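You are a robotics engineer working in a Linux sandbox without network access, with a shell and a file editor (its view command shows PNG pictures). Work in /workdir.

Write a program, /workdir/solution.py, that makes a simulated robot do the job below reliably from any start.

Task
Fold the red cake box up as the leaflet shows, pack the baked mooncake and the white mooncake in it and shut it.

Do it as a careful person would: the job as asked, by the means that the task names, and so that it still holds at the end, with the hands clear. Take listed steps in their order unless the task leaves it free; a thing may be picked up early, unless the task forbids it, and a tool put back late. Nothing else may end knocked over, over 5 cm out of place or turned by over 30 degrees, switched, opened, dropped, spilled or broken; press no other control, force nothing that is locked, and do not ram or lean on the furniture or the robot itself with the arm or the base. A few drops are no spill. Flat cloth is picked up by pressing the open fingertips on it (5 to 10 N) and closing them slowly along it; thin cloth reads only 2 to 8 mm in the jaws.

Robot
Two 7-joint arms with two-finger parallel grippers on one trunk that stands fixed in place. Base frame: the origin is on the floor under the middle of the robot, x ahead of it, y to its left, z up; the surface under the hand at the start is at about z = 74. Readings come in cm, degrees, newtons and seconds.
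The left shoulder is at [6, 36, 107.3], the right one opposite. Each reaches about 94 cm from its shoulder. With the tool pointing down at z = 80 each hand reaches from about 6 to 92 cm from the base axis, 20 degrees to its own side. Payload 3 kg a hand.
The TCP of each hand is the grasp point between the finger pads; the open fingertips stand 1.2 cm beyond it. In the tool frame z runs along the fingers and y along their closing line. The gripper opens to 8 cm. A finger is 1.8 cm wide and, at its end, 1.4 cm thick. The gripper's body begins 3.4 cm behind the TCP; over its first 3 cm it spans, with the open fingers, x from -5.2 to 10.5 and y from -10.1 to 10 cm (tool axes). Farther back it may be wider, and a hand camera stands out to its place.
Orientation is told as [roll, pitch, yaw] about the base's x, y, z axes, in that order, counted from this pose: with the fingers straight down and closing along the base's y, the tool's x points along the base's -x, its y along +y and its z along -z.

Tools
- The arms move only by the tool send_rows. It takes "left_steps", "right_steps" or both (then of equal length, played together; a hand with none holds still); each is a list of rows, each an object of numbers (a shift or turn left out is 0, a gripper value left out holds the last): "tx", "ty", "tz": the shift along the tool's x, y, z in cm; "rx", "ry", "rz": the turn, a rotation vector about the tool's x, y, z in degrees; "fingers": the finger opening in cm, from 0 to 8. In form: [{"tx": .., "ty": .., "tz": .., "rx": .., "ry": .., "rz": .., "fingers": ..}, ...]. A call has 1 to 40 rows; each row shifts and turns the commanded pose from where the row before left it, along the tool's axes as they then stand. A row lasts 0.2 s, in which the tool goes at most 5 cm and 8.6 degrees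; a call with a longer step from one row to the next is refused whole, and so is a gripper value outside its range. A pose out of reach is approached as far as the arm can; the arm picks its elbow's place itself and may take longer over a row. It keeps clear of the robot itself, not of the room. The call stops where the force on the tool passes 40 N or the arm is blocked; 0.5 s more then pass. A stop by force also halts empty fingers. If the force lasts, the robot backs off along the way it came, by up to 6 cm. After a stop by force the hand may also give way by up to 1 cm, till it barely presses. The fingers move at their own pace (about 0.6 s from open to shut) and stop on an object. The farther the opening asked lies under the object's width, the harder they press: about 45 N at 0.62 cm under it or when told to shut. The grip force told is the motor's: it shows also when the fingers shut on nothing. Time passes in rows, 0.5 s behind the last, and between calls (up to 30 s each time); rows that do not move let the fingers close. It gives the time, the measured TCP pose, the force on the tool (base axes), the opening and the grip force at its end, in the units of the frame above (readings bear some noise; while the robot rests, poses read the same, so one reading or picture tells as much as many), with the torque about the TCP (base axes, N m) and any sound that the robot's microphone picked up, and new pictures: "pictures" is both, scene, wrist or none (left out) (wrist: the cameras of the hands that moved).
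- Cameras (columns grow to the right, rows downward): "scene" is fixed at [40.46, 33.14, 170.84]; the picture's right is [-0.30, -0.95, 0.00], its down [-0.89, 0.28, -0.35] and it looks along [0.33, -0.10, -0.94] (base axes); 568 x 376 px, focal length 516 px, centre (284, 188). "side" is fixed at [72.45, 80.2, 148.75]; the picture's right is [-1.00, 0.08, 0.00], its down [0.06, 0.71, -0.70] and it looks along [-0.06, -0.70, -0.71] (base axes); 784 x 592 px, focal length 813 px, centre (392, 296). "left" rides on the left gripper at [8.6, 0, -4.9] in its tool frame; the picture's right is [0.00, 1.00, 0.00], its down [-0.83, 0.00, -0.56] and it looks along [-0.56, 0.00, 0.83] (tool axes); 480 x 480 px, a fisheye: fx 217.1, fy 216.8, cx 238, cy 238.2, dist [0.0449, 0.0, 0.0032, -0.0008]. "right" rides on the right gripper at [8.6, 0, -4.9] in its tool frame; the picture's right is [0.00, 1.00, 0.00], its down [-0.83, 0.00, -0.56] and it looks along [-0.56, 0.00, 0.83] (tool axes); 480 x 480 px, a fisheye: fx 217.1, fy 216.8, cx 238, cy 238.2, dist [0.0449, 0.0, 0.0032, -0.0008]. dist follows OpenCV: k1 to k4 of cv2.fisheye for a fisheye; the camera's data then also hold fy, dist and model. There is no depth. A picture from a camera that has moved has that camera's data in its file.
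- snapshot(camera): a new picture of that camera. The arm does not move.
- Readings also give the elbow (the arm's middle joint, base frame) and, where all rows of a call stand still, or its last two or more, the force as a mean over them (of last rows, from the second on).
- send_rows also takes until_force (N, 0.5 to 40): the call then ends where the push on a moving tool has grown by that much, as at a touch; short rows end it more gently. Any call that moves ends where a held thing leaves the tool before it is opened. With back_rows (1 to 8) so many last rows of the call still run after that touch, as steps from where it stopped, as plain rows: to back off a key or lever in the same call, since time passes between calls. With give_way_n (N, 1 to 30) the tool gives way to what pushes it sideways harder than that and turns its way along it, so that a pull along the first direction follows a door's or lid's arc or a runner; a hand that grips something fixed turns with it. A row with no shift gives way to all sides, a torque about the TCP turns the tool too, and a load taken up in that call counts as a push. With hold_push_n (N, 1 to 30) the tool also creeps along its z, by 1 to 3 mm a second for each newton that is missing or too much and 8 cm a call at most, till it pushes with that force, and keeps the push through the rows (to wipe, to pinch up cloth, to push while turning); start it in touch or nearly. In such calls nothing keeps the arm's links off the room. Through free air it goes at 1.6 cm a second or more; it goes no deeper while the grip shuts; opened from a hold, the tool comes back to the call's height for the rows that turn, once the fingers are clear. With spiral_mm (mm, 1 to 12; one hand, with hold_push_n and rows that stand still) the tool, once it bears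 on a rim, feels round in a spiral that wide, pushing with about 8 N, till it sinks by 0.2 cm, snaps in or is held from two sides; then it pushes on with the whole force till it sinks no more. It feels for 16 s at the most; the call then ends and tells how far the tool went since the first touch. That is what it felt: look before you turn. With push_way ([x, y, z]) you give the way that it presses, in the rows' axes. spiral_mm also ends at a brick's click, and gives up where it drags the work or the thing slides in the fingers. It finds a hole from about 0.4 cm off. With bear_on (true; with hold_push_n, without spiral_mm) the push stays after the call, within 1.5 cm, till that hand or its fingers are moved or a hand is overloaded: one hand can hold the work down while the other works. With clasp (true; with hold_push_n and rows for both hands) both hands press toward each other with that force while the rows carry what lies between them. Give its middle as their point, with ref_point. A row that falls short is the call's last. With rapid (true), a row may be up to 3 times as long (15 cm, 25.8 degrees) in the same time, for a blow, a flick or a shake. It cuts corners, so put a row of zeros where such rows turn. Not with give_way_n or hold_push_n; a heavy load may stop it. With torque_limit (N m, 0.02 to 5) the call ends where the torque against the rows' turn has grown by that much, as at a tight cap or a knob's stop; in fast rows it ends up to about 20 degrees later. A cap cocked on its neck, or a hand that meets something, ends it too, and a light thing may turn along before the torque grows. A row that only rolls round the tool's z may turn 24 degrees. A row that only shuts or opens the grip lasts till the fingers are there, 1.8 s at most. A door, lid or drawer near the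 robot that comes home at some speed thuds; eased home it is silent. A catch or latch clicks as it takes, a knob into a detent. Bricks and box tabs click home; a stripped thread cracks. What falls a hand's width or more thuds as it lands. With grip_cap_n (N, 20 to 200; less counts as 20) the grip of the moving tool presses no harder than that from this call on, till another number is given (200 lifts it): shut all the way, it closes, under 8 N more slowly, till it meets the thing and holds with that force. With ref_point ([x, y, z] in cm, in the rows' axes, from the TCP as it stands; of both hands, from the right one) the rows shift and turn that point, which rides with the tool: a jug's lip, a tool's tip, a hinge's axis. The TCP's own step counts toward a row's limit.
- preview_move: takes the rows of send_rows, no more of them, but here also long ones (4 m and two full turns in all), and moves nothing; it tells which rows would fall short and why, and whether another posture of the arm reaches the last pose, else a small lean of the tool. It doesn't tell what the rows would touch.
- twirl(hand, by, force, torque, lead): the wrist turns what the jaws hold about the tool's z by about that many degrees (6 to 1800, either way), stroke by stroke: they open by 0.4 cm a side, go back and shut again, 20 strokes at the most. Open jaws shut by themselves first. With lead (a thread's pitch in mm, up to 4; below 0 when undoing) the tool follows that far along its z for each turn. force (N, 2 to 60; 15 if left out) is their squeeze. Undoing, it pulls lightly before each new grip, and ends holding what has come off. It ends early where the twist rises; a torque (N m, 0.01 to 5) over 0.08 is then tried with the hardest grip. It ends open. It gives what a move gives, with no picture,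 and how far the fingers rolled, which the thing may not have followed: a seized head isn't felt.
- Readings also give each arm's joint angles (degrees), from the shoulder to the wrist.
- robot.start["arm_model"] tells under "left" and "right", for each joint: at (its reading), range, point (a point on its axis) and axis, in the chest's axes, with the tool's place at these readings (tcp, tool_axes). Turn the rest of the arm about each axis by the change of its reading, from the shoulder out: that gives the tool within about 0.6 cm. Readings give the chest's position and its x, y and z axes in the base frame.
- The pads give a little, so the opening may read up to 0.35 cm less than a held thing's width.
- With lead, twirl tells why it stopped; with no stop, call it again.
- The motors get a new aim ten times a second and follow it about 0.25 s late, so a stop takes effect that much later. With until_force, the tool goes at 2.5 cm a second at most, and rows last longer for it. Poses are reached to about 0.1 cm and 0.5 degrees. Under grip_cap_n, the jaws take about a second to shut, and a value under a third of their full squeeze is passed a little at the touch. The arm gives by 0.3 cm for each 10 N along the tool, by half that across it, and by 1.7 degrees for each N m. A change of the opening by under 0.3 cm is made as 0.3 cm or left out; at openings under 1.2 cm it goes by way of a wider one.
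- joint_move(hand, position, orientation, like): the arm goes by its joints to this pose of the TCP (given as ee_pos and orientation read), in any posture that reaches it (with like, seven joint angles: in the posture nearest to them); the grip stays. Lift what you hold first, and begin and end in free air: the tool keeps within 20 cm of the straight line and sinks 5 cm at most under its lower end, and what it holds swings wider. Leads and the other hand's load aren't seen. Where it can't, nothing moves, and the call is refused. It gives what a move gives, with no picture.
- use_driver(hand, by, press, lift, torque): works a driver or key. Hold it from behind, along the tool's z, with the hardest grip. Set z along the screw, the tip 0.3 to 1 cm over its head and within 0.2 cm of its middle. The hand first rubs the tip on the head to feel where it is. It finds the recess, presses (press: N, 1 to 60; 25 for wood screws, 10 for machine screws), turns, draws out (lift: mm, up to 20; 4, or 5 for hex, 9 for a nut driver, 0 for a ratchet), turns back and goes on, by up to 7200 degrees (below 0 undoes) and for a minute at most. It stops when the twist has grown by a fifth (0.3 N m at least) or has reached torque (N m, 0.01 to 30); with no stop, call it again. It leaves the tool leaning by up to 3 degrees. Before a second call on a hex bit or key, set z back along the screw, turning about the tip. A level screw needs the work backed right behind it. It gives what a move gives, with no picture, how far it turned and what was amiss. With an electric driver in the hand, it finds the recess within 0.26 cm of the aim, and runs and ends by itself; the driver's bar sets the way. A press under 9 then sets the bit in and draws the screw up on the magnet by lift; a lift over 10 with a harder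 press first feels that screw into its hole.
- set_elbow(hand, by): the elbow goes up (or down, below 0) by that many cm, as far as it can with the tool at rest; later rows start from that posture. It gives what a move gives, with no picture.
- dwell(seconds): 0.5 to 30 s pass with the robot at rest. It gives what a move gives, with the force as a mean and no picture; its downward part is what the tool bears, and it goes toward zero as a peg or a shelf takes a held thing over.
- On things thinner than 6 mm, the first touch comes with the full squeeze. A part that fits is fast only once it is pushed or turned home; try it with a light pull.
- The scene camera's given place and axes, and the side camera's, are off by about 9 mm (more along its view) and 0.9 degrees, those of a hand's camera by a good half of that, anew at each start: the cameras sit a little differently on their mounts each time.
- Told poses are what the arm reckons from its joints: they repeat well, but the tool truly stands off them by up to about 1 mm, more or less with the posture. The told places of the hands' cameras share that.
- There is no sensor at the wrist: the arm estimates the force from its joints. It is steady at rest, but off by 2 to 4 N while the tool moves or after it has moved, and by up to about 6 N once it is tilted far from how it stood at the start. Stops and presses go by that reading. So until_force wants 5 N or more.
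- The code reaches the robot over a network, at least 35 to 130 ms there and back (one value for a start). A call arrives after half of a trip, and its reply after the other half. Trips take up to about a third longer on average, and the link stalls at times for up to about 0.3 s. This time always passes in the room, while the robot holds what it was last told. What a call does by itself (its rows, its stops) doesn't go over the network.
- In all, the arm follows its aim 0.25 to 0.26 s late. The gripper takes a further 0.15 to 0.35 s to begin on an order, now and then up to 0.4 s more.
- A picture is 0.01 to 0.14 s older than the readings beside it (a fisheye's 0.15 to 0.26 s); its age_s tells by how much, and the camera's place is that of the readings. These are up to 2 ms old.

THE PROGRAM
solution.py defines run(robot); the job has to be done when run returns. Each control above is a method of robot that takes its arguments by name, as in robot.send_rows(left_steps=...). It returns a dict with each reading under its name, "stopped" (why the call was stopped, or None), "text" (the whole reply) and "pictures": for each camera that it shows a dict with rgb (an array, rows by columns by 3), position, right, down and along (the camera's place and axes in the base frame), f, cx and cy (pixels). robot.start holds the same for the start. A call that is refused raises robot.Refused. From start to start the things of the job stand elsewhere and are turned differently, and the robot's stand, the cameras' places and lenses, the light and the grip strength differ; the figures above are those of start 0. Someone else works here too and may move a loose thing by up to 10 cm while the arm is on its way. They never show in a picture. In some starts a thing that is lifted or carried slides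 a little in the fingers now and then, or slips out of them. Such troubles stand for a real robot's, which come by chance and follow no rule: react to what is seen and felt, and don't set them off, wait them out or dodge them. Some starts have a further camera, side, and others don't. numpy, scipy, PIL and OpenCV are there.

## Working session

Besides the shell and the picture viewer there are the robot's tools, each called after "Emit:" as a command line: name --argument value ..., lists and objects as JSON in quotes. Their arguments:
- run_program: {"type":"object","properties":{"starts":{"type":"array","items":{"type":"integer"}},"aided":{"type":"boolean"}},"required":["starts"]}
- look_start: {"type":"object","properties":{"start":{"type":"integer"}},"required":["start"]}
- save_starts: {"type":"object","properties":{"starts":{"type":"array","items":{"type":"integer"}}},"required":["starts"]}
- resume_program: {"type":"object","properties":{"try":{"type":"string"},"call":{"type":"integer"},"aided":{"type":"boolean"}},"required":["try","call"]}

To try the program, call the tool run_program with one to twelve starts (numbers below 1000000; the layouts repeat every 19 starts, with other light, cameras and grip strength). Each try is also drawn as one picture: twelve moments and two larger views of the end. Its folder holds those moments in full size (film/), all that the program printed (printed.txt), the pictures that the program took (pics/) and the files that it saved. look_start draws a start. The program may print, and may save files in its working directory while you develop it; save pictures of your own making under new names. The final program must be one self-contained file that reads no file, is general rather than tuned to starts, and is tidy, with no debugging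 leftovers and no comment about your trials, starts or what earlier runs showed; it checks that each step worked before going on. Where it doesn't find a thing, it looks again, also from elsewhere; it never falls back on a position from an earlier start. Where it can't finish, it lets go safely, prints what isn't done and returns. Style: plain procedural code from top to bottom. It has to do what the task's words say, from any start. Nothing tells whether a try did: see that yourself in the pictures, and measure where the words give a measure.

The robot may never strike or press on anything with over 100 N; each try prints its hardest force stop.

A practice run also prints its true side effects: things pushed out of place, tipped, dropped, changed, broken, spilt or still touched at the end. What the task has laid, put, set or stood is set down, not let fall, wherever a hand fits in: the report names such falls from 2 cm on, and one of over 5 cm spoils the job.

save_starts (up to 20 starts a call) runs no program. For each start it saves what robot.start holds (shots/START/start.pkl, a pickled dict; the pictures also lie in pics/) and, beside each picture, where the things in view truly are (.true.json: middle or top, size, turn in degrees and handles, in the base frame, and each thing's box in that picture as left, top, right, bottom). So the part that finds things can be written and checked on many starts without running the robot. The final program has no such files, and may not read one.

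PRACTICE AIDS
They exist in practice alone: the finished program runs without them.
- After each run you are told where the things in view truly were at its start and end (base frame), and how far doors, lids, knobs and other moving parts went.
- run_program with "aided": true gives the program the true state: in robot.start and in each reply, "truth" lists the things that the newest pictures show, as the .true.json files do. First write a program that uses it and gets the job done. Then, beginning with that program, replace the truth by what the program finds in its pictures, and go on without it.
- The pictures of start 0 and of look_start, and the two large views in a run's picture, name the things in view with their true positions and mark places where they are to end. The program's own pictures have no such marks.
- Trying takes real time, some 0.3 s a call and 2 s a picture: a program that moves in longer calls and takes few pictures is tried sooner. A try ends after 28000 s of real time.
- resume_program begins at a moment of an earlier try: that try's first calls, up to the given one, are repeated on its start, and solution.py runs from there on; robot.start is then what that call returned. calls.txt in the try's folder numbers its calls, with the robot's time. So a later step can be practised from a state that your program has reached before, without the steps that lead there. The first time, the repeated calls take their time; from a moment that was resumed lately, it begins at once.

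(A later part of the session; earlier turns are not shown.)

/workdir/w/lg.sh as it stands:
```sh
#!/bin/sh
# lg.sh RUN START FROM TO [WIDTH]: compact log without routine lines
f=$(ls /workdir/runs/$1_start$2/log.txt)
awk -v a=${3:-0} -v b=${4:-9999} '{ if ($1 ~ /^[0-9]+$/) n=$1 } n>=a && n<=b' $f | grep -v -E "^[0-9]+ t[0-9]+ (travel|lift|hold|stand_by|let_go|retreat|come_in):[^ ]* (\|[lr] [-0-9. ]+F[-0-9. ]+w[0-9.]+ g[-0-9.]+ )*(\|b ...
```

Emit:
run_program --starts '[100,112,101,108,113,97,102,103,109,98,111,95]' --aided true

```text
start 100: the program ran to its end; ended at 940 s after 399 calls; force stops 0; side effects: none; picture: runs/056_start100/film.png
truly, at the start (base frame, cm): red cake box middle [53.9, -1.3, 74.1], turned 69.0 degrees; baked mooncake middle [89.2, -12.7, 76.1], turned -70.0 degrees; red cake box inside top [53.7, -1.2, 74.3], turned 69.0 degrees; white mooncake middle [89.2, -3.7, 76.1], turned -70.0 degrees; cake box leaflet middle [65.9, -42.0, 87.3], turned 178.0 degrees; red cake box right back ear middle [49.5, 12.3, 74.1], turned to 0.0 degrees (shut 90.0, open 0.0); red cake box right side middle [57.9, 9.0, 74.1], turned to 0.0 degrees (shut 90.0, open 0.0); red cake box right lid wing middle [40.8, 14.5, 74.1], turned to 0.0 degrees (shut 90.0, open 0.0); red cake box left front ear middle [58.5, -15.0, 74.1], turned to -0.0 degrees (shut 90.0, open 0.0); red cake box left side middle [49.9, -11.6, 74.1], turned to -0.0 degrees (shut 90.0, open 0.0); red cake box back wall middle [45.4, 2.0, 74.1], turned to -0.0 degrees (shut 90.0, open 0.0); red cake box lid middle [37.5, 5.1, 74.1], turned to -0.0 degrees (shut 90.0, open 0.0); red cake box right front ear middle [66.5, 5.6, 74.1], turned to -0.0 degrees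 (shut 90.0, open 0.0); red cake box left back ear middle [41.5, -8.3, 74.1], turned to 0.0 degrees (shut 90.0, open 0.0); red cake box lid flap middle [29.9, 8.1, 74.1], turned to 0.0 degrees (shut 90.0, open 0.0); red cake box front wall middle [62.3, -4.6, 74.1], turned to -0.0 degrees (shut 90.0, open 0.0)
truly, at the end (base frame, cm): red cake box middle [52.8, 0.3, 74.1], turned 0.0 degrees; baked mooncake middle [49.4, 0.5, 75.6], turned -79.0 degrees; red cake box inside top [52.8, 0.5, 74.3], turned 0.0 degrees; white mooncake middle [56.3, 0.4, 75.6], turned -102.0 degrees; cake box leaflet middle [65.9, -42.0, 87.3], turned 178.0 degrees
truly, parts that move: red cake box right back ear turns from 90 (shut) to 0 (open) degrees: 0 at the start, -17.5 to 172 on the way, 89.4 at the end; red cake box right side turns from 90 (shut) to 0 (open) degrees: 0 at the start, 0 to 142.8 on the way, 90.5 at the end; red cake box right lid wing turns from 90 (shut) to 0 (open) degrees: 0 at the start, 0 to 172 on the way, 95.2 at the end; red cake box left front ear turns from 90 (shut) to 0 (open) degrees: -0 at the start, -25.8 to 155.6 on the way, 89.6 at the end; red cake box left side turns from 90 (shut) to 0 (open) degrees: -0 at the start, -0 to 146.1 on the way, 90.2 at the end; red cake box back wall turns from 90 (shut) to 0 (open) degrees: -0 at the start, -0 to 90.5 on the way, 87.4 at the end; red cake box lid turns from 90 (shut) to 0 (open) degrees: -0 at the start, -1.2 to 93.1 on the way, 93.1 at the end; red cake box right front ear turns from 90 (shut) to 0 (open) degrees: -0 at the start, -17.5 to 154.2 on the way, 89.6 at the end
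The box is folded, packed and shut.
troubles None calls 399 clock 940

start 112: the program ran to its end; ended at 956 s after 424 calls; force stops 0; side effects: none; picture: runs/056_start112/film.png
truly, at the start (base frame, cm): red cake box middle [60.0, -2.8, 74.1], turned 78.0 degrees; baked mooncake middle [86.9, -24.6, 76.1], turned -83.0 degrees; red cake box inside top [59.9, -2.8, 74.3], turned 78.0 degrees; white mooncake middle [89.0, -15.8, 76.1], turned -83.0 degrees; cake box leaflet middle [52.7, -37.5, 87.3], turned 174.0 degrees; red cake box right side middle [62.4, 8.0, 74.1], turned to 0.0 degrees (shut 90.0, open 0.0); red cake box right front ear middle [71.4, 6.0, 74.1], turned to -0.0 degrees (shut 90.0, open 0.0); red cake box right back ear middle [53.5, 9.9, 74.1], turned to 0.0 degrees (shut 90.0, open 0.0); red cake box left side middle [57.7, -13.6, 74.1], turned to 0.0 degrees (shut 90.0, open 0.0); red cake box left back ear middle [48.9, -11.7, 74.1], turned to 0.0 degrees (shut 90.0, open 0.0); red cake box left front ear middle [66.7, -15.6, 74.1], turned to -0.0 degrees (shut 90.0, open 0.0); red cake box left lid wing middle [40.4, -8.8, 74.1], turned to 0.0 degrees (shut 90.0, open 0.0); red cake box right lid wing middle [44.6, 10.7, 74.1], turned to 0.0 degrees (shut 90.0, open 0.0); red cake box front wall middle [68.9, -4.7, 74.1], turned to -0.0 degrees (shut 90.0, open 0.0); red cake box back wall middle [51.1, -0.9, 74.1], turned to -0.0 degrees (shut 90.0, open 0.0); red cake box wall top middle [71.6, -5.3, 74.1], turned to -0.0 degrees (shut 90.0, open 0.0)
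truly, at the end (base frame, cm): red cake box middle [52.4, 0.3, 74.1], turned 0.0 degrees; baked mooncake middle [48.8, 0.6, 75.6], turned -92.0 degrees; red cake box inside top [52.4, 0.5, 74.3], turned 0.0 degrees; white mooncake middle [56.1, 0.3, 75.6], turned -102.0 degrees; cake box leaflet middle [52.7, -37.5, 87.3], turned 174.0 degrees
truly, parts that move: red cake box right side turns from 90 (shut) to 0 (open) degrees: 0 at the start, 0 to 143.8 on the way, 90.8 at the end; red cake box right front ear turns from 90 (shut) to 0 (open) degrees: -0 at the start, -19.8 to 155.7 on the way, 89.6 at the end; red cake box right back ear turns from 90 (shut) to 0 (open) degrees: 0 at the start, -19.8 to 169.9 on the way, 89.5 at the end; red cake box left side turns from 90 (shut) to 0 (open) degrees: 0 at the start, 0 to 145.3 on the way, 89.2 at the end; red cake box left back ear turns from 90 (shut) to 0 (open) degrees: 0 at the start, -23.6 to 172 on the way, 89.5 at the end; red cake box left front ear turns from 90 (shut) to 0 (open) degrees: -0 at the start, -23.6 to 157.2 on the way, 89.6 at the end; red cake box left lid wing turns from 90 (shut) to 0 (open) degrees: 0 at the start, 0 to 172 on the way, 91.8 at the end; red cake box right lid wing turns from 90 (shut) to 0 (open) degrees: 0 at the start, 0 to 172 on the way, 94.7 at the end
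The box is folded, packed and shut.
troubles None calls 424 clock 956

start 101: the program ran to its end; ended at 1183 s after 541 calls; force stops 0; side effects: none; picture: runs/056_start101/film.png
truly, at the start (base frame, cm): red cake box middle [49.7, -12.6, 74.2], turned -78.0 degrees; baked mooncake middle [88.5, -14.0, 76.1], turned -73.0 degrees; red cake box inside top [49.9, -12.5, 74.3], turned -78.0 degrees; white mooncake middle [88.9, -5.0, 76.1], turned -73.0 degrees; red cake box right front ear middle [43.0, -25.4, 74.2], turned to -0.0 degrees (shut 90.0, open 0.0); red cake box wall top middle [38.2, -15.1, 74.2], turned to 0.0 degrees (shut 90.0, open 0.0); red cake box right side middle [52.1, -23.4, 74.2], turned to 0.0 degrees (shut 90.0, open 0.0); red cake box front wall middle [40.8, -14.5, 74.2], turned to -0.0 degrees (shut 90.0, open 0.0); red cake box inner wall middle [35.5, -15.7, 74.2], turned to 0.0 degrees (shut 90.0, open 0.0); cake box leaflet middle [63.2, -40.9, 87.3], turned 168.0 degrees; red cake box right back ear middle [60.9, -21.4, 74.1], turned to 0.0 degrees (shut 90.0, open 0.0); red cake box left lid wing middle [65.0, 1.0, 74.2], turned to 0.0 degrees (shut 90.0, open 0.0); red cake box left front ear middle [38.3, -3.8, 74.2], turned to -0.0 degrees (shut 90.0, open 0.0); red cake box back wall middle [58.6, -10.6, 74.1], turned to 0.0 degrees (shut 90.0, open 0.0); red cake box left back ear middle [56.1, 0.1, 74.1], turned to 0.0 degrees (shut 90.0, open 0.0); red cake box left side middle [47.3, -1.8, 74.2], turned to 0.0 degrees (shut 90.0, open 0.0)
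truly, at the end (base frame, cm): red cake box middle [52.6, 4.4, 74.1], turned 0.0 degrees; baked mooncake middle [49.3, 4.6, 75.6], turned -88.0 degrees; red cake box inside top [52.6, 4.6, 74.3], turned 0.0 degrees; white mooncake middle [56.7, 4.6, 75.6], turned -103.0 degrees; cake box leaflet middle [63.2, -40.9, 87.3], turned 168.0 degrees; red cake box lid flap middle [52.6, 13.2, 91.0], turned to 63.1 degrees (shut 90.0, open 0.0); red cake box left lid wing middle [44.5, 12.8, 84.3], turned to 91.7 degrees (shut 90.0, open 0.0); red cake box lid middle [52.6, 14.6, 83.9], turned to 38.7 degrees (shut 90.0, open 0.0); red cake box right lid wing middle [60.6, 12.8, 84.3], turned to 96.3 degrees (shut 90.0, open 0.0)
truly, parts that move: red cake box right front ear turns from 90 (shut) to 0 (open) degrees: -0 at the start, -27.4 to 153.4 on the way, 89.6 at the end; red cake box wall top turns from 90 (shut) to 0 (open) degrees: 0 at the start, 0 to 97.4 on the way, 81.1 at the end; red cake box right side turns from 90 (shut) to 0 (open) degrees: 0 at the start, 0 to 146.7 on the way, 90.2 at the end; red cake box front wall turns from 90 (shut) to 0 (open) degrees: -0 at the start, -0 to 91.2 on the way, 89.5 at the end; red cake box inner wall turns from 90 (shut) to 0 (open) degrees: 0 at the start, 0 to 102.3 on the way, 98 at the end; red cake box right back ear turns from 90 (shut) to 0 (open) degrees: 0 at the start, -27.4 to 172 on the way, 88 at the end; red cake box left lid wing turns from 90 (shut) to 0 (open) degrees: 0 at the start, 0 to 172 on the way, 91.7 at the end; red cake box left front ear turns from 90 (shut) to 0 (open) degrees: -0 at the start, -17.6 to 152.8 on the way, 89.6 at the end
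Not done: shutting the lid (the box does not look as it should).
troubles ['402:the flap does not go in behind the front wall', '469:the box does not look as it should', '533:the box does not look as it should'] calls 541 clock 1183

start 108: the program ran to its end; ended at 955 s after 399 calls; force stops 0; side effects: none; picture: runs/056_start108/film.png
truly, at the start (base frame, cm): red cake box middle [49.4, -31.2, 74.1], turned 94.0 degrees; baked mooncake middle [90.2, -31.5, 76.1], turned 7.0 degrees; red cake box inside top [49.2, -31.2, 74.3], turned 94.0 degrees; white mooncake middle [81.4, -29.5, 76.1], turned 7.0 degrees; red cake box left back ear middle [41.2, -42.8, 74.1], turned to 0.0 degrees (shut 90.0, open 0.0); red cake box left lid wing middle [32.2, -42.4, 74.1], turned to 0.0 degrees (shut 90.0, open 0.0); red cake box left side middle [50.2, -42.2, 74.1], turned to 0.0 degrees (shut 90.0, open 0.0); cake box leaflet middle [56.8, -61.5, 87.3], turned -162.0 degrees; red cake box back wall middle [40.3, -31.8, 74.1], turned to -0.0 degrees (shut 90.0, open 0.0); red cake box lid middle [31.8, -32.4, 74.1], turned to -0.0 degrees (shut 90.0, open 0.0); red cake box right front ear middle [57.8, -19.5, 74.1], turned to -0.0 degrees (shut 90.0, open 0.0); red cake box left front ear middle [59.4, -41.5, 74.1], turned to -0.0 degrees (shut 90.0, open 0.0); red cake box lid flap middle [23.7, -33.0, 74.1], turned to 0.0 degrees (shut 90.0, open 0.0); red cake box front wall middle [58.4, -30.5, 74.1], turned to -0.0 degrees (shut 90.0, open 0.0); red cake box right back ear middle [39.6, -20.8, 74.1], turned to 0.0 degrees (shut 90.0, open 0.0); red cake box right side middle [48.6, -20.1, 74.1], turned to 0.0 degrees (shut 90.0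, open 0.0)
truly, at the end (base frame, cm): red cake box middle [52.8, -24.7, 74.1], turned 0.0 degrees; baked mooncake middle [49.7, -24.5, 75.6], turned 6.0 degrees; red cake box inside top [52.8, -24.5, 74.3], turned 0.0 degrees; white mooncake middle [57.0, -24.8, 75.6], turned 1.0 degrees; cake box leaflet middle [56.8, -61.5, 87.3], turned -162.0 degrees; red cake box wall top middle [52.8, -31.0, 79.0], turned to 81.2 degrees (shut 90.0, open 0.0); red cake box left front ear middle [47.0, -31.0, 76.6], turned to 89.6 degrees (shut 90.0, open 0.0)
truly, parts that move: red cake box left back ear turns from 90 (shut) to 0 (open) degrees: 0 at the start, -25 to 172 on the way, 89.5 at the end; red cake box left lid wing turns from 90 (shut) to 0 (open) degrees: 0 at the start, 0 to 172 on the way, 94.7 at the end; red cake box left side turns from 90 (shut) to 0 (open) degrees: 0 at the start, 0 to 145.9 on the way, 89.3 at the end; red cake box back wall turns from 90 (shut) to 0 (open) degrees: -0 at the start, -0 to 90.5 on the way, 89.1 at the end; red cake box lid turns from 90 (shut) to 0 (open) degrees: -0 at the start, -1.3 to 91.9 on the way, 91.9 at the end; red cake box right front ear turns from 90 (shut) to 0 (open) degrees: -0 at the start, -19 to 156.1 on the way, 89.6 at the end; red cake box left front ear turns from 90 (shut) to 0 (open) degrees: -0 at the start, -25 to 154.8 on the way, 89.6 at the end; red cake box lid flap turns from 90 (shut) to 0 (open) degrees: 0 at the start, 0 to 108.5 on the way, 88.2 at the end
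The box is folded, packed and shut.
troubles None calls 399 clock 955

start 113: the program ran to its end; ended at 1047 s after 465 calls; force stops 0; side effects: none; picture: runs/056_start113/film.png
truly, at the start (base frame, cm): red cake box middle [60.1, -0.4, 74.1], turned 67.0 degrees; baked mooncake middle [88.7, -8.9, 76.1], turned -58.0 degrees; red cake box inside top [59.9, -0.3, 74.3], turned 67.0 degrees; white mooncake middle [86.9, -0.1, 76.1], turned -58.0 degrees; cake box leaflet middle [60.1, -32.1, 87.3], turned -178.0 degrees; red cake box left front ear middle [64.2, -14.2, 74.1], turned to -0.0 degrees (shut 90.0, open 0.0); red cake box right lid wing middle [47.6, 15.9, 74.1], turned to 0.0 degrees (shut 90.0, open 0.0); red cake box left side middle [55.7, -10.5, 74.1], turned to -0.0 degrees (shut 90.0, open 0.0); red cake box right back ear middle [56.1, 13.3, 74.1], turned to 0.0 degrees (shut 90.0, open 0.0); red cake box lid middle [43.9, 6.6, 74.1], turned to -0.0 degrees (shut 90.0, open 0.0); red cake box lid flap middle [36.4, 9.8, 74.1], turned to 0.0 degrees (shut 90.0, open 0.0); red cake box inner wall middle [73.4, -6.1, 74.1], turned to -0.0 degrees (shut 90.0, open 0.0); red cake box wall top middle [70.9, -5.1, 74.1], turned to -0.0 degrees (shut 90.0, open 0.0); red cake box back wall middle [51.7, 3.2, 74.1], turned to -0.0 degrees (shut 90.0, open 0.0); red cake box front wall middle [68.4, -4.0, 74.1], turned to -0.0 degrees (shut 90.0, open 0.0); red cake box right side middle [64.4, 9.8, 74.1], turned to -0.0 degrees (shut 90.0, open 0.0)
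truly, at the end (base frame, cm): red cake box middle [52.8, 0.6, 74.1], turned 1.0 degrees; baked mooncake middle [49.5, 0.7, 75.6], turned -74.0 degrees; red cake box inside top [52.8, 0.8, 74.3], turned 1.0 degrees; white mooncake middle [56.2, 0.8, 75.6], turned -44.0 degrees; cake box leaflet middle [60.2, -35.0, 87.3], turned -178.0 degrees
truly, parts that move: red cake box left front ear turns from 90 (shut) to 0 (open) degrees: -0 at the start, -23.3 to 155.5 on the way, 89.6 at the end; red cake box right lid wing turns from 90 (shut) to 0 (open) degrees: 0 at the start, 0 to 172 on the way, 95 at the end; red cake box left side turns from 90 (shut) to 0 (open) degrees: -0 at the start, -0 to 145.2 on the way, 89.3 at the end; red cake box right back ear turns from 90 (shut) to 0 (open) degrees: 0 at the start, -17.5 to 170.5 on the way, 89.6 at the end; red cake box lid turns from 90 (shut) to 0 (open) degrees: -0 at the start, -1.3 to 91.8 on the way, 91.8 at the end; red cake box lid flap turns from 90 (shut) to 0 (open) degrees: 0 at the start, 0 to 107.8 on the way, 88.3 at the end; red cake box inner wall turns from 90 (shut) to 0 (open) degrees: -0 at the start, -0 to 106.9 on the way, 98.1 at the end; red cake box wall top turns from 90 (shut) to 0 (open) degrees: -0 at the start, -0 to 97.9 on the way, 81 at the end
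The box is folded, packed and shut.
troubles ['346:stopped in row 2 (right hand): the arm was blocked (forearm ', '396:the white mooncake has slipped out of the jaws'] calls 465 clock 1047

start 97: the program ran to its end; ended at 1085 s after 474 calls; force stops 0; side effects: none; picture: runs/056_start97/film.png
truly, at the start (base frame, cm): red cake box middle [63.2, -2.5, 74.1], turned 62.0 degrees; baked mooncake middle [88.7, 8.4, 76.1], turned 104.0 degrees; red cake box inside top [63.1, -2.4, 74.3], turned 62.0 degrees; white mooncake middle [87.9, -0.5, 76.1], turned 104.0 degrees; red cake box right lid wing middle [52.0, 14.7, 74.1], turned to 0.0 degrees (shut 90.0, open 0.0); cake box leaflet middle [55.3, -30.1, 87.3], turned 179.0 degrees; red cake box right back ear middle [60.3, 11.5, 74.1], turned to 0.0 degrees (shut 90.0, open 0.0); red cake box lid middle [47.6, 5.7, 74.1], turned to -0.0 degrees (shut 90.0, open 0.0); red cake box lid flap middle [40.4, 9.4, 74.1], turned to 0.0 degrees (shut 90.0, open 0.0); red cake box right side middle [68.3, 7.3, 74.1], turned to 0.0 degrees (shut 90.0, open 0.0); red cake box back wall middle [55.2, 1.7, 74.1], turned to -0.0 degrees (shut 90.0, open 0.0); red cake box left back ear middle [50.1, -8.1, 74.1], turned to 0.0 degrees (shut 90.0, open 0.0); red cake box left side middle [58.1, -12.3, 74.1], turned to 0.0 degrees (shut 90.0, open 0.0); red cake box left lid wing middle [42.7, -3.0, 74.1], turned to 0.0 degrees (shut 90.0, open 0.0); red cake box left front ear middle [66.3, -16.6, 74.1], turned to -0.0 degrees (shut 90.0, open 0.0); red cake box right front ear middle [76.5, 3.0, 74.1], turned to -0.0 degrees (shut 90.0, open 0.0)
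truly, at the end (base frame, cm): red cake box middle [53.0, 9.9, 74.1], turned 0.0 degrees; baked mooncake middle [49.5, 10.0, 75.6], turned 129.0 degrees; red cake box inside top [53.0, 10.1, 74.3], turned 0.0 degrees; white mooncake middle [57.2, 10.2, 75.6], turned 136.0 degrees; cake box leaflet middle [55.3, -30.1, 87.3], turned 179.0 degrees; red cake box left back ear middle [47.0, 16.2, 76.5], turned to 89.4 degrees (shut 90.0, open 0.0); red cake box back wall middle [52.9, 16.7, 76.6], turned to 87.3 degrees (shut 90.0, open 0.0)
truly, parts that move: red cake box right lid wing turns from 90 (shut) to 0 (open) degrees: 0 at the start, 0 to 172 on the way, 93.7 at the end; red cake box right back ear turns from 90 (shut) to 0 (open) degrees: 0 at the start, -16.4 to 172 on the way, 89.5 at the end; red cake box lid turns from 90 (shut) to 0 (open) degrees: -0 at the start, -1.4 to 91.8 on the way, 91.8 at the end; red cake box lid flap turns from 90 (shut) to 0 (open) degrees: 0 at the start, 0 to 109.8 on the way, 87.7 at the end; red cake box right side turns from 90 (shut) to 0 (open) degrees: 0 at the start, 0 to 142.3 on the way, 89.1 at the end; red cake box back wall turns from 90 (shut) to 0 (open) degrees: -0 at the start, -0 to 90.5 on the way, 87.3 at the end; red cake box left back ear turns from 90 (shut) to 0 (open) degrees: 0 at the start, -26.6 to 169.6 on the way, 89.4 at the end; red cake box left side turns from 90 (shut) to 0 (open) degrees: 0 at the start, 0 to 146.4 on the way, 90.7 at the end
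The box is folded, packed and shut.
troubles ['416:a hand fell short', '450:the box is not to be seen'] calls 474 clock 1085

start 102: the program ran to its end; ended at 890 s after 394 calls; force stops 0; side effects: none; picture: runs/056_start102/film.png
truly, at the start (base frame, cm): red cake box middle [52.7, 6.2, 74.1], turned 80.0 degrees; baked mooncake middle [88.5, -6.2, 76.1], turned -31.0 degrees; red cake box inside top [52.5, 6.3, 74.3], turned 80.0 degrees; white mooncake middle [82.8, 0.8, 76.1], turned -31.0 degrees; red cake box right back ear middle [45.8, 18.7, 74.1], turned to 0.0 degrees (shut 90.0, open 0.0); cake box leaflet middle [57.8, -31.5, 87.3], turned -177.0 degrees; red cake box right lid wing middle [36.9, 19.3, 74.1], turned to 0.0 degrees (shut 90.0, open 0.0); red cake box right side middle [54.7, 17.1, 74.1], turned to -0.0 degrees (shut 90.0, open 0.0); red cake box back wall middle [43.7, 7.9, 74.1], turned to -0.0 degrees (shut 90.0, open 0.0); red cake box right front ear middle [63.8, 15.4, 74.1], turned to -0.0 degrees (shut 90.0, open 0.0); red cake box lid middle [35.3, 9.4, 74.1], turned to -0.0 degrees (shut 90.0, open 0.0); red cake box lid flap middle [27.4, 10.9, 74.1], turned to -0.0 degrees (shut 90.0, open 0.0); red cake box left front ear middle [59.8, -6.3, 74.1], turned to -0.0 degrees (shut 90.0, open 0.0); red cake box front wall middle [61.6, 4.6, 74.1], turned to -0.0 degrees (shut 90.0, open 0.0); red cake box wall top middle [64.3, 4.1, 74.1], turned to -0.0 degrees (shut 90.0, open 0.0); red cake box left side middle [50.7, -4.7, 74.1], turned to -0.0 degrees (shut 90.0, open 0.0)
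truly, at the end (base frame, cm): red cake box middle [52.6, 10.7, 74.1], turned 0.0 degrees; baked mooncake middle [88.5, -6.3, 76.1], turned -30.0 degrees; red cake box inside top [52.6, 10.8, 74.3], turned 0.0 degrees; white mooncake middle [82.8, 0.8, 76.1], turned -31.0 degrees; red cake box lid flap middle [52.7, 31.5, 86.0], turned to 45.3 degrees (shut 90.0, open 0.0); cake box leaflet middle [57.4, -32.8, 87.3], turned -173.0 degrees; red cake box left lid wing middle [44.5, 25.5, 82.1], turned to 91.5 degrees (shut 90.0, open 0.0); red cake box lid middle [52.6, 26.3, 80.5], turned to 0.4 degrees (shut 90.0, open 0.0); red cake box right lid wing middle [60.7, 25.4, 82.1], turned to 94.7 degrees (shut 90.0, open 0.0); red cake box left back ear middle [46.7, 17.1, 76.5], turned to 88.0 degrees (shut 90.0, open 0.0); red cake box back wall middle [52.6, 19.3, 75.5], turned to 35.2 degrees (shut 90.0, open 0.0)
truly, parts that move: red cake box right back ear turns from 90 (shut) to 0 (open) degrees: 0 at the start, -20.6 to 172 on the way, 88.4 at the end; red cake box right lid wing turns from 90 (shut) to 0 (open) degrees: 0 at the start, 0 to 172 on the way, 94.7 at the end; red cake box right side turns from 90 (shut) to 0 (open) degrees: -0 at the start, -0 to 144 on the way, 88.8 at the end; red cake box back wall turns from 90 (shut) to 0 (open) degrees: -0 at the start, -0 to 35.2 on the way, 35.2 at the end; red cake box right front ear turns from 90 (shut) to 0 (open) degrees: -0 at the start, -20.6 to 153.3 on the way, 89.6 at the end; red cake box lid turns from 90 (shut) to 0 (open) degrees: -0 at the start, -1.3 to 1.4 on the way, 0.4 at the end; red cake box lid flap turns from 90 (shut) to 0 (open) degrees: -0 at the start, -0 to 46 on the way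, 45.3 at the end; red cake box left front ear turns from 90 (shut) to 0 (open) degrees: -0 at the start, -23 to 153.3 on the way, 89.6 at the end
Not done: packing the baked mooncake, packing the white mooncake, shutting the lid (stopped in row 2 (right hand): the arm was blocked (forearm on something outside); the commanded pose is now the measured one).
troubles ['344:the baked mooncake has slipped out of the jaws', '365:stopped in row 2 (right hand): the arm was blocked (forearm ', '385:stopped in row 2 (right hand): the arm was blocked (forearm '] calls 394 clock 890

start 103: the program ran to its end; ended at 939 s after 408 calls; force stops 0; side effects: none; picture: runs/056_start103/film.png
truly, at the start (base frame, cm): red cake box middle [54.8, -1.6, 74.1], turned 118.0 degrees; baked mooncake middle [89.1, 4.6, 76.1], turned 85.0 degrees; red cake box inside top [54.7, -1.6, 74.3], turned 118.0 degrees; white mooncake middle [85.3, -3.6, 76.1], turned 85.0 degrees; cake box leaflet middle [57.5, -33.3, 87.3], turned -166.0 degrees; red cake box right front ear middle [57.8, 12.5, 74.1], turned to -0.0 degrees (shut 90.0, open 0.0); red cake box left side middle [60.0, -11.3, 74.1], turned to 0.0 degrees (shut 90.0, open 0.0); red cake box left back ear middle [52.1, -15.6, 74.1], turned to 0.0 degrees (shut 90.0, open 0.0); red cake box right side middle [49.6, 8.2, 74.1], turned to 0.0 degrees (shut 90.0, open 0.0); red cake box left front ear middle [68.2, -7.0, 74.1], turned to -0.0 degrees (shut 90.0, open 0.0); red cake box left lid wing middle [43.7, -18.8, 74.1], turned to 0.0 degrees (shut 90.0, open 0.0); red cake box back wall middle [46.8, -5.9, 74.1], turned to -0.0 degrees (shut 90.0, open 0.0); red cake box wall top middle [65.2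, 4.0, 74.1], turned to -0.0 degrees (shut 90.0, open 0.0); red cake box inner wall middle [67.6, 5.3, 74.1], turned to 0.0 degrees (shut 90.0, open 0.0); red cake box front wall middle [62.8, 2.7, 74.1], turned to -0.0 degrees (shut 90.0, open 0.0); red cake box right back ear middle [41.7, 3.9, 74.1], turned to 0.0 degrees (shut 90.0, open 0.0)
truly, at the end (base frame, cm): red cake box middle [52.7, 0.2, 74.1], turned 0.0 degrees; baked mooncake middle [48.8, 0.4, 75.6], turned 105.0 degrees; red cake box inside top [52.7, 0.3, 74.3], turned 0.0 degrees; white mooncake middle [56.5, 0.4, 75.6], turned 73.0 degrees; cake box leaflet middle [57.5, -33.3, 87.3], turned -166.0 degrees
truly, parts that move: red cake box right front ear turns from 90 (shut) to 0 (open) degrees: -0 at the start, -18.9 to 154.1 on the way, 89.6 at the end; red cake box left side turns from 90 (shut) to 0 (open) degrees: 0 at the start, 0 to 146.1 on the way, 90.3 at the end; red cake box left back ear turns from 90 (shut) to 0 (open) degrees: 0 at the start, -25.6 to 171.6 on the way, 89.4 at the end; red cake box right side turns from 90 (shut) to 0 (open) degrees: 0 at the start, 0 to 143.4 on the way, 90.3 at the end; red cake box left front ear turns from 90 (shut) to 0 (open) degrees: -0 at the start, -25.6 to 155.7 on the way, 89.6 at the end; red cake box left lid wing turns from 90 (shut) to 0 (open) degrees: 0 at the start, 0 to 172 on the way, 91.5 at the end; red cake box back wall turns from 90 (shut) to 0 (open) degrees: -0 at the start, -0 to 90.5 on the way, 87.4 at the end; red cake box wall top turns from 90 (shut) to 0 (open) degrees: -0 at the start, -0.1 to 98.2 on the way, 81.9 at the end
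The box is folded, packed and shut.
troubles None calls 408 clock 939

start 109: the program ran to its end; ended at 907 s after 397 calls; force stops 0; side effects: none; picture: runs/056_start109/film.png
truly, at the start (base frame, cm): red cake box middle [57.8, -19.3, 74.1], turned 93.0 degrees; baked mooncake middle [88.3, -30.0, 76.1], turned -90.0 degrees; red cake box inside top [57.6, -19.3, 74.3], turned 93.0 degrees; white mooncake middle [91.4, -21.6, 76.1], turned -90.0 degrees; cake box leaflet middle [60.3, -53.8, 87.3], turned 169.0 degrees; red cake box right side middle [57.2, -8.3, 74.1], turned to -0.0 degrees (shut 90.0, open 0.0); red cake box right back ear middle [48.1, -8.8, 74.1], turned to 0.0 degrees (shut 90.0, open 0.0); red cake box left back ear middle [49.4, -30.9, 74.1], turned to 0.0 degrees (shut 90.0, open 0.0); red cake box right front ear middle [66.4, -7.7, 74.1], turned to -0.0 degrees (shut 90.0, open 0.0); red cake box left lid wing middle [40.5, -30.3, 74.1], turned to 0.0 degrees (shut 90.0, open 0.0); red cake box left side middle [58.4, -30.4, 74.1], turned to 0.0 degrees (shut 90.0, open 0.0); red cake box right lid wing middle [39.3, -10.4, 74.1], turned to 0.0 degrees (shut 90.0, open 0.0); red cake box back wall middle [48.7, -19.8, 74.1], turned to -0.0 degrees (shut 90.0, open 0.0); red cake box front wall middle [66.9, -18.8, 74.1], turned to -0.0 degrees (shut 90.0, open 0.0); red cake box left front ear middle [67.7, -29.8, 74.1], turned to -0.0 degrees (shut 90.0, open 0.0); red cake box wall top middle [69.6, -18.6, 74.1], turned to -0.0 degrees (shut 90.0, open 0.0)
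truly, at the end (base frame, cm): red cake box middle [52.9, -19.5, 74.1], turned 0.0 degrees; baked mooncake middle [49.5, -19.2, 75.6], turned -95.0 degrees; red cake box inside top [52.9, -19.3, 74.3], turned 0.0 degrees; white mooncake middle [56.8, -19.3, 75.6], turned -106.0 degrees; cake box leaflet middle [60.3, -54.3, 87.3], turned 170.0 degrees; red cake box wall top middle [52.8, -25.8, 79.0], turned to 81.2 degrees (shut 90.0, open 0.0); red cake box left front ear middle [47.1, -25.8, 76.5], turned to 89.6 degrees (shut 90.0, open 0.0); red cake box front wall middle [52.8, -26.1, 76.6], turned to 89.5 degrees (shut 90.0, open 0.0)
truly, parts that move: red cake box right side turns from 90 (shut) to 0 (open) degrees: -0 at the start, -0 to 143.5 on the way, 90.4 at the end; red cake box right back ear turns from 90 (shut) to 0 (open) degrees: 0 at the start, -18.9 to 171.6 on the way, 89.4 at the end; red cake box left back ear turns from 90 (shut) to 0 (open) degrees: 0 at the start, -22.9 to 172 on the way, 89.4 at the end; red cake box right front ear turns from 90 (shut) to 0 (open) degrees: -0 at the start, -18.9 to 155.7 on the way, 89.6 at the end; red cake box left lid wing turns from 90 (shut) to 0 (open) degrees: 0 at the start, 0 to 172 on the way, 91.8 at the end; red cake box left side turns from 90 (shut) to 0 (open) degrees: 0 at the start, 0 to 145.1 on the way, 90.1 at the end; red cake box right lid wing turns from 90 (shut) to 0 (open) degrees: 0 at the start, 0 to 172 on the way, 94.6 at the end; red cake box back wall turns from 90 (shut) to 0 (open) degrees: -0 at the start, -0 to 90.5 on the way, 87.3 at the end
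The box is folded, packed and shut.
troubles None calls 397 clock 907

start 98: the program ran to its end; ended at 989 s after 440 calls; force stops 0; side effects: none; picture: runs/056_start98/film.png
truly, at the start (base frame, cm): red cake box middle [59.9, 14.1, 74.1], turned 117.0 degrees; baked mooncake middle [85.0, 38.8, 76.1], turned 113.0 degrees; red cake box inside top [59.7, 14.0, 74.3], turned 117.0 degrees; white mooncake middle [85.5, 29.8, 76.1], turned 113.0 degrees; red cake box left back ear middle [56.8, 0.2, 74.1], turned to 0.0 degrees (shut 90.0, open 0.0); red cake box left side middle [64.8, 4.2, 74.1], turned to 0.0 degrees (shut 90.0, open 0.0); red cake box left lid wing middle [48.3, -2.9, 74.1], turned to 0.0 degrees (shut 90.0, open 0.0); cake box leaflet middle [84.4, -1.9, 87.3], turned -137.0 degrees; red cake box back wall middle [51.8, 10.0, 74.1], turned to -0.0 degrees (shut 90.0, open 0.0); red cake box left front ear middle [73.1, 8.3, 74.1], turned to -0.0 degrees (shut 90.0, open 0.0); red cake box lid middle [44.1, 6.2, 74.1], turned to -0.0 degrees (shut 90.0, open 0.0); red cake box right side middle [54.9, 24.0, 74.1], turned to 0.0 degrees (shut 90.0, open 0.0); red cake box right back ear middle [46.9, 19.9, 74.1], turned to 0.0 degrees (shut 90.0, open 0.0); red cake box right front ear middle [63.2, 28.1, 74.1], turned to -0.0 degrees (shut 90.0, open 0.0); red cake box front wall middle [68.0, 18.2, 74.1], turned to -0.0 degrees (shut 90.0, open 0.0); red cake box right lid wing middle [39.4, 15.0, 74.1], turned to 0.0 degrees (shut 90.0, open 0.0)
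truly, at the end (base frame, cm): red cake box middle [52.8, 24.2, 74.2], turned 19.0 degrees; baked mooncake middle [85.0, 38.8, 76.1], turned 113.0 degrees; red cake box inside top [52.8, 24.3, 74.3], turned 19.0 degrees; white mooncake middle [85.5, 29.8, 76.1], turned 113.0 degrees; red cake box lid flap middle [46.1, 44.0, 86.0], turned to 43.9 degrees (shut 90.0, open 0.0); red cake box right lid wing middle [55.6, 40.8, 82.1], turned to 97.2 degrees (shut 90.0, open 0.0); red cake box lid middle [47.8, 38.9, 80.5], turned to 0.4 degrees (shut 90.0, open 0.0); red cake box left lid wing middle [40.4, 35.6, 82.1], turned to 91.7 degrees (shut 90.0, open 0.0); red cake box back wall middle [50.1, 32.4, 75.5], turned to 35.1 degrees (shut 90.0, open 0.0)
truly, parts that move: red cake box left back ear turns from 90 (shut) to 0 (open) degrees: 0 at the start, -20.3 to 172 on the way, 88.4 at the end; red cake box left side turns from 90 (shut) to 0 (open) degrees: 0 at the start, 0 to 144 on the way, 89 at the end; red cake box left lid wing turns from 90 (shut) to 0 (open) degrees: 0 at the start, 0 to 172 on the way, 91.7 at the end; red cake box back wall turns from 90 (shut) to 0 (open) degrees: -0 at the start, -0 to 35.1 on the way, 35.1 at the end; red cake box left front ear turns from 90 (shut) to 0 (open) degrees: -0 at the start, -20.3 to 150.4 on the way, 89.6 at the end; red cake box lid turns from 90 (shut) to 0 (open) degrees: -0 at the start, -1.4 to 1.4 on the way, 0.4 at the end; red cake box right side turns from 90 (shut) to 0 (open) degrees: 0 at the start, 0 to 143.2 on the way, 90.6 at the end; red cake box right back ear turns from 90 (shut) to 0 (open) degrees: 0 at the start, -18.3 to 169.2 on the way, 86.4 at the end
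Not done: packing the baked mooncake, packing the white mooncake, shutting the lid (the baked mooncake is not to be seen).
troubles ['368:the baked mooncake is not to be seen', '400:the baked mooncake is not to be seen', '432:the baked mooncake is not to be seen'] calls 440 clock 989

start 111: the program ran to its end; ended at 1002 s after 422 calls; force stops 0; side effects: none; picture: runs/056_start111/film.png
truly, at the start (base frame, cm): red cake box middle [48.0, 9.9, 74.1], turned -62.0 degrees; baked mooncake middle [85.1, 31.7, 76.1], turned -70.0 degrees; red cake box inside top [48.1, 10.0, 74.3], turned -62.0 degrees; white mooncake middle [85.2, 40.7, 76.1], turned -70.0 degrees; red cake box right front ear middle [44.9, -4.2, 74.1], turned to -0.0 degrees (shut 90.0, open 0.0); red cake box right side middle [53.1, 0.1, 74.1], turned to 0.0 degrees (shut 90.0, open 0.0); red cake box front wall middle [39.9, 5.7, 74.1], turned to -0.0 degrees (shut 90.0, open 0.0); red cake box wall top middle [37.5, 4.4, 74.1], turned to -0.0 degrees (shut 90.0, open 0.0); red cake box inner wall middle [35.1, 3.2, 74.1], turned to 0.0 degrees (shut 90.0, open 0.0); red cake box right back ear middle [61.1, 4.3, 74.1], turned to 0.0 degrees (shut 90.0, open 0.0); red cake box back wall middle [56.0, 14.1, 74.1], turned to -0.0 degrees (shut 90.0, open 0.0); red cake box left back ear middle [50.8, 23.9, 74.1], turned to 0.0 degrees (shut 90.0, open 0.0); red cake box left side middle [42.8, 19.7, 74.1], turned to -0.0 degrees (shut 90.0, open 0.0); red cake box left front ear middle [34.7, 15.4, 74.1], turned to -0.0 degrees (shut 90.0, open 0.0); red cake box right lid wing middle [68.5, 9.3, 74.1], turned to 0.0 degrees (shut 90.0, open 0.0); cake box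 leaflet middle [80.9, -1.6, 87.3], turned -136.0 degrees
truly, at the end (base frame, cm): red cake box middle [54.0, 20.1, 74.1], turned 20.0 degrees; baked mooncake middle [50.9, 19.1, 75.6], turned -53.0 degrees; red cake box inside top [54.0, 20.2, 74.3], turned 20.0 degrees; white mooncake middle [57.6, 21.7, 75.6], turned -54.0 degrees
truly, parts that move: red cake box right front ear turns from 90 (shut) to 0 (open) degrees: -0 at the start, -19.1 to 146.9 on the way, 89.6 at the end; red cake box right side turns from 90 (shut) to 0 (open) degrees: 0 at the start, 0 to 143.6 on the way, 91.3 at the end; red cake box front wall turns from 90 (shut) to 0 (open) degrees: -0 at the start, -0 to 91.2 on the way, 89.4 at the end; red cake box wall top turns from 90 (shut) to 0 (open) degrees: -0 at the start, -0.1 to 97.7 on the way, 82.7 at the end; red cake box inner wall turns from 90 (shut) to 0 (open) degrees: 0 at the start, 0 to 107.6 on the way, 96.4 at the end; red cake box right back ear turns from 90 (shut) to 0 (open) degrees: 0 at the start, -19.1 to 171.4 on the way, 89.6 at the end; red cake box back wall turns from 90 (shut) to 0 (open) degrees: -0 at the start, -0 to 90.5 on the way, 89.2 at the end; red cake box left back ear turns from 90 (shut) to 0 (open) degrees: 0 at the start, -20.8 to 172 on the way, 89.5 at the end
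The box is folded, packed and shut.
troubles ['173:the inner wall has not come down'] calls 422 clock 1002

start 95: the program ran to its end; ended at 932 s after 398 calls; force stops 0; side effects: none; picture: runs/056_start95/film.png
truly, at the start (base frame, cm): red cake box middle [63.1, 10.4, 74.1], turned 142.0 degrees; baked mooncake middle [89.4, 37.1, 76.1], turned 36.0 degrees; red cake box inside top [63.0, 10.3, 74.3], turned 142.0 degrees; white mooncake middle [80.7, 34.6, 76.1], turned 36.0 degrees; red cake box left lid wing middle [60.0, -9.9, 74.1], turned to 0.0 degrees (shut 90.0, open 0.0); red cake box lid flap middle [47.3, -9.9, 74.1], turned to 0.0 degrees (shut 90.0, open 0.0); red cake box lid middle [52.3, -3.5, 74.1], turned to -0.0 degrees (shut 90.0, open 0.0); red cake box left back ear middle [66.3, -3.5, 74.1], turned to 0.0 degrees (shut 90.0, open 0.0); red cake box back wall middle [57.6, 3.2, 74.1], turned to -0.0 degrees (shut 90.0, open 0.0); red cake box right lid wing middle [44.2, 2.4, 74.1], turned to 0.0 degrees (shut 90.0, open 0.0); red cake box right back ear middle [48.9, 10.1, 74.1], turned to 0.0 degrees (shut 90.0, open 0.0); red cake box right front ear middle [60.1, 24.5, 74.1], turned to -0.0 degrees (shut 90.0, open 0.0); red cake box left side middle [71.9, 3.6, 74.1], turned to 0.0 degrees (shut 90.0, open 0.0); red cake box right side middle [54.4, 17.2, 74.1], turned to 0.0 degrees (shut 90.0, open 0.0); cake box leaflet middle [88.8, -0.7, 87.3], turned -134.0 degrees; red cake box front wall middle [68.7, 17.6, 74.1], turned to -0.0 degrees (shut 90.0, open 0.0)
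truly, at the end (base frame, cm): red cake box middle [54.3, 19.9, 74.1], turned 20.0 degrees; baked mooncake middle [50.7, 19.0, 75.6], turned 57.0 degrees; red cake box inside top [54.2, 20.1, 74.3], turned 20.0 degrees; white mooncake middle [57.7, 21.6, 75.6], turned 57.0 degrees
truly, parts that move: red cake box left lid wing turns from 90 (shut) to 0 (open) degrees: 0 at the start, 0 to 172 on the way, 92 at the end; red cake box lid flap turns from 90 (shut) to 0 (open) degrees: 0 at the start, 0 to 107.2 on the way, 88.2 at the end; red cake box lid turns from 90 (shut) to 0 (open) degrees: -0 at the start, -1.4 to 91.9 on the way, 91.9 at the end; red cake box left back ear turns from 90 (shut) to 0 (open) degrees: 0 at the start, -17.7 to 172 on the way, 89.5 at the end; red cake box back wall turns from 90 (shut) to 0 (open) degrees: -0 at the start, -0 to 90.5 on the way, 89.4 at the end; red cake box right lid wing turns from 90 (shut) to 0 (open) degrees: 0 at the start, 0 to 172 on the way, 96.6 at the end; red cake box right back ear turns from 90 (shut) to 0 (open) degrees: 0 at the start, -19.2 to 170 on the way, 89.5 at the end; red cake box right front ear turns from 90 (shut) to 0 (open) degrees: -0 at the start, -19.2 to 152.2 on the way, 89.6 at the end
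The box is folded, packed and shut.
troubles None calls 398 clock 932
```

```bash
cd /workdir
sh w/lg.sh 056 102 328 368 230 | grep -v straighten; echo; sh w/lg.sh 056 113 340 348 230;  sh w/lg.sh 056 113 388 398 230
```

```text
333 t770 pick:1172<pack |r 17.18 35.66 2.93 F -1 1 -1 w7.49 g0.0  
334 t777 pinch:1143 |r 17.19 35.66 2.92 F -0 1 -1 w5.33 g0.1  
335 t779 pinch:1147 |r 17.19 35.66 2.92 F -0 1 -1 w7.62 g0.0  
336 t782 pinch:1143 |r 17.18 35.66 2.93 F -0 0 -1 w5.15 g0.1  
337 t784 pinch:1147 |r 17.18 35.66 2.92 F -0 0 -1 w7.64 g0.0  
338 t786 pinch:1143 |r 17.18 35.66 2.92 F -0 0 -1 w5.07 g0.9  
339 t789 pinch:1147 |r 17.18 35.66 2.92 F -0 0 -1 w7.59 g0.1  
340 t790 pinch:1143 |r 17.18 35.66 2.92 F -0 1 -1 w5.04 g1.9  stopped in row 5 (right hand): the held thing left the tool
     joints ('left', [-1, -33, -14, 147, -8, 66, -99], [41.9, 46.5, 109.0]) ('right', [18, 80, 4, 46, -7, 20, -176], [88.3, -6.5, 76.9])
341 t792 pinch:1147 |r 17.18 35.66 2.92 F -0 0 -2 w7.64 g0.1  
342 t793 pinch:1143 |r 17.18 35.66 2.94 F -1 1 -1 w4.63 g21.9  stopped in row 3 (right hand): the held thing left the tool
     joints ('left', [-1, -33, -14, 147, -8, 66, -99], [41.9, 46.5, 109.0]) ('right', [18, 80, 4, 46, -7, 20, -176], [88.3, -6.5, 76.9])
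343 t795 carry:1184 |r 17.15 35.59 9.86 F -1 -1 -1 w4.99 g0.1  
  !! TROUBLE the baked mooncake has slipped out of the jaws
  == look cpu 3.2 err 0.18 -0.15 yaw -0.3 at 52.8 10.6 -90 back=28 lid=15 flap=49 | true bw=35 fw=90 iw=98 lbe=88 lf=45 lfe=90 llw=92 ls=91 rbe=88 rfe=90 rlw=95 rs=89 wt=81 | share 0.79
365 t836 pick:1172<pack |r 16.79 35.33 5.78 F 1 1 -0 w7.49 g0.2  the right forearm leant on something, up to 43 N / hardest press of base, trunk or arm so far: 41 N / stopped in row 2 (right hand): the arm was blocked (forearm on 
     joints ('left', [-14, -32, -2, 147, -1, 65, -105], [41.9, 46.5, 109.0]) ('right', [7, 76, 22, 51, -39, 23, -162], [87.9, -6.1, 79.8])
  !! TROUBLE stopped in row 2 (right hand): the arm was blocked (forearm on something outside)
366 t838 retreat:564 |r 16.79 35.32 5.76 F 1 1 -0 w7.49 g0.0  hardest press of base, trunk or arm so far: 41 N
367 t839 retreat:564 |r 16.79 35.32 5.76 F 1 0 -1 w7.49 g0.1  hardest press of base, trunk or arm so far: 41 N
368 t842 retreat:567 |r 23.34 33.63 17.27 F -0 0 -0 w7.49 g0.2  hardest press of base, trunk or arm so far: 41 N

346 t790 pick:1172<pack |r 14.45 35.55 4.29 F 1 2 1 w7.44 g0.0  the right forearm leant on something, up to 56 N / hardest press of base, trunk or arm so far: 46 N / stopped in row 2 (right hand): the arm was blocked (forearm on s
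     joints ('left', [2, -34, -9, 148, -6, 66, -94], [41.9, 41.4, 109.0]) ('right', [7, 77, 21, 48, -33, 29, -166], [88.2, -9.2, 78.3])
  !! TROUBLE stopped in row 2 (right hand): the arm was blocked (forearm on something outside)
347 t791 retreat:564 |r 14.45 35.53 4.20 F -0 2 1 w7.44 g0.0  hardest press of base, trunk or arm so far: 46 N
348 t792 retreat:564 |r 14.45 35.53 4.19 F -0 2 1 w7.44 g0.0  hardest press of base, trunk or arm so far: 46 N
389 t882 travel:503 |l 3.78 30.25 7.21 F -1 -2 -1 w7.52 g0.0  hardest press of base, trunk or arm so far: 46 N
391 t885 pick:1172<pack |l 5.31 34.12 2.90 F -1 -0 -2 w7.52 g0.0  hardest press of base, trunk or arm so far: 46 N
392 t888 pinch:1143 |l 5.24 34.15 2.86 F -1 -1 -2 w5.32 g0.7  hardest press of base, trunk or arm so far: 46 N
393 t890 pinch:1147 |l 5.31 34.10 2.84 F -1 -1 -2 w7.60 g0.1  hardest press of base, trunk or arm so far: 46 N
394 t891 pinch:1143 |l 5.25 34.13 2.85 F -0 -2 -3 w4.88 g18.6  hardest press of base, trunk or arm so far: 46 N / stopped in row 2 (left hand): the held thing left the tool
     joints ('left', [18, 84, 10, 44, -23, 9, -167], [86.7, 0.0, 76.8]) ('right', [2, -34, -7, 149, -4, 66, -92], [42.0, -40.0, 109.1])
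395 t893 carry:1184 |l 5.22 34.08 10.08 F -0 1 -2 w5.20 g0.0  hardest press of base, trunk or arm so far: 46 N
  !! TROUBLE the white mooncake has slipped out of the jaws
398 t895 retreat:564 |l 5.23 34.09 10.08 F -0 1 -2 w5.20 g0.1  hardest press of base, trunk or arm so far: 46 N
```

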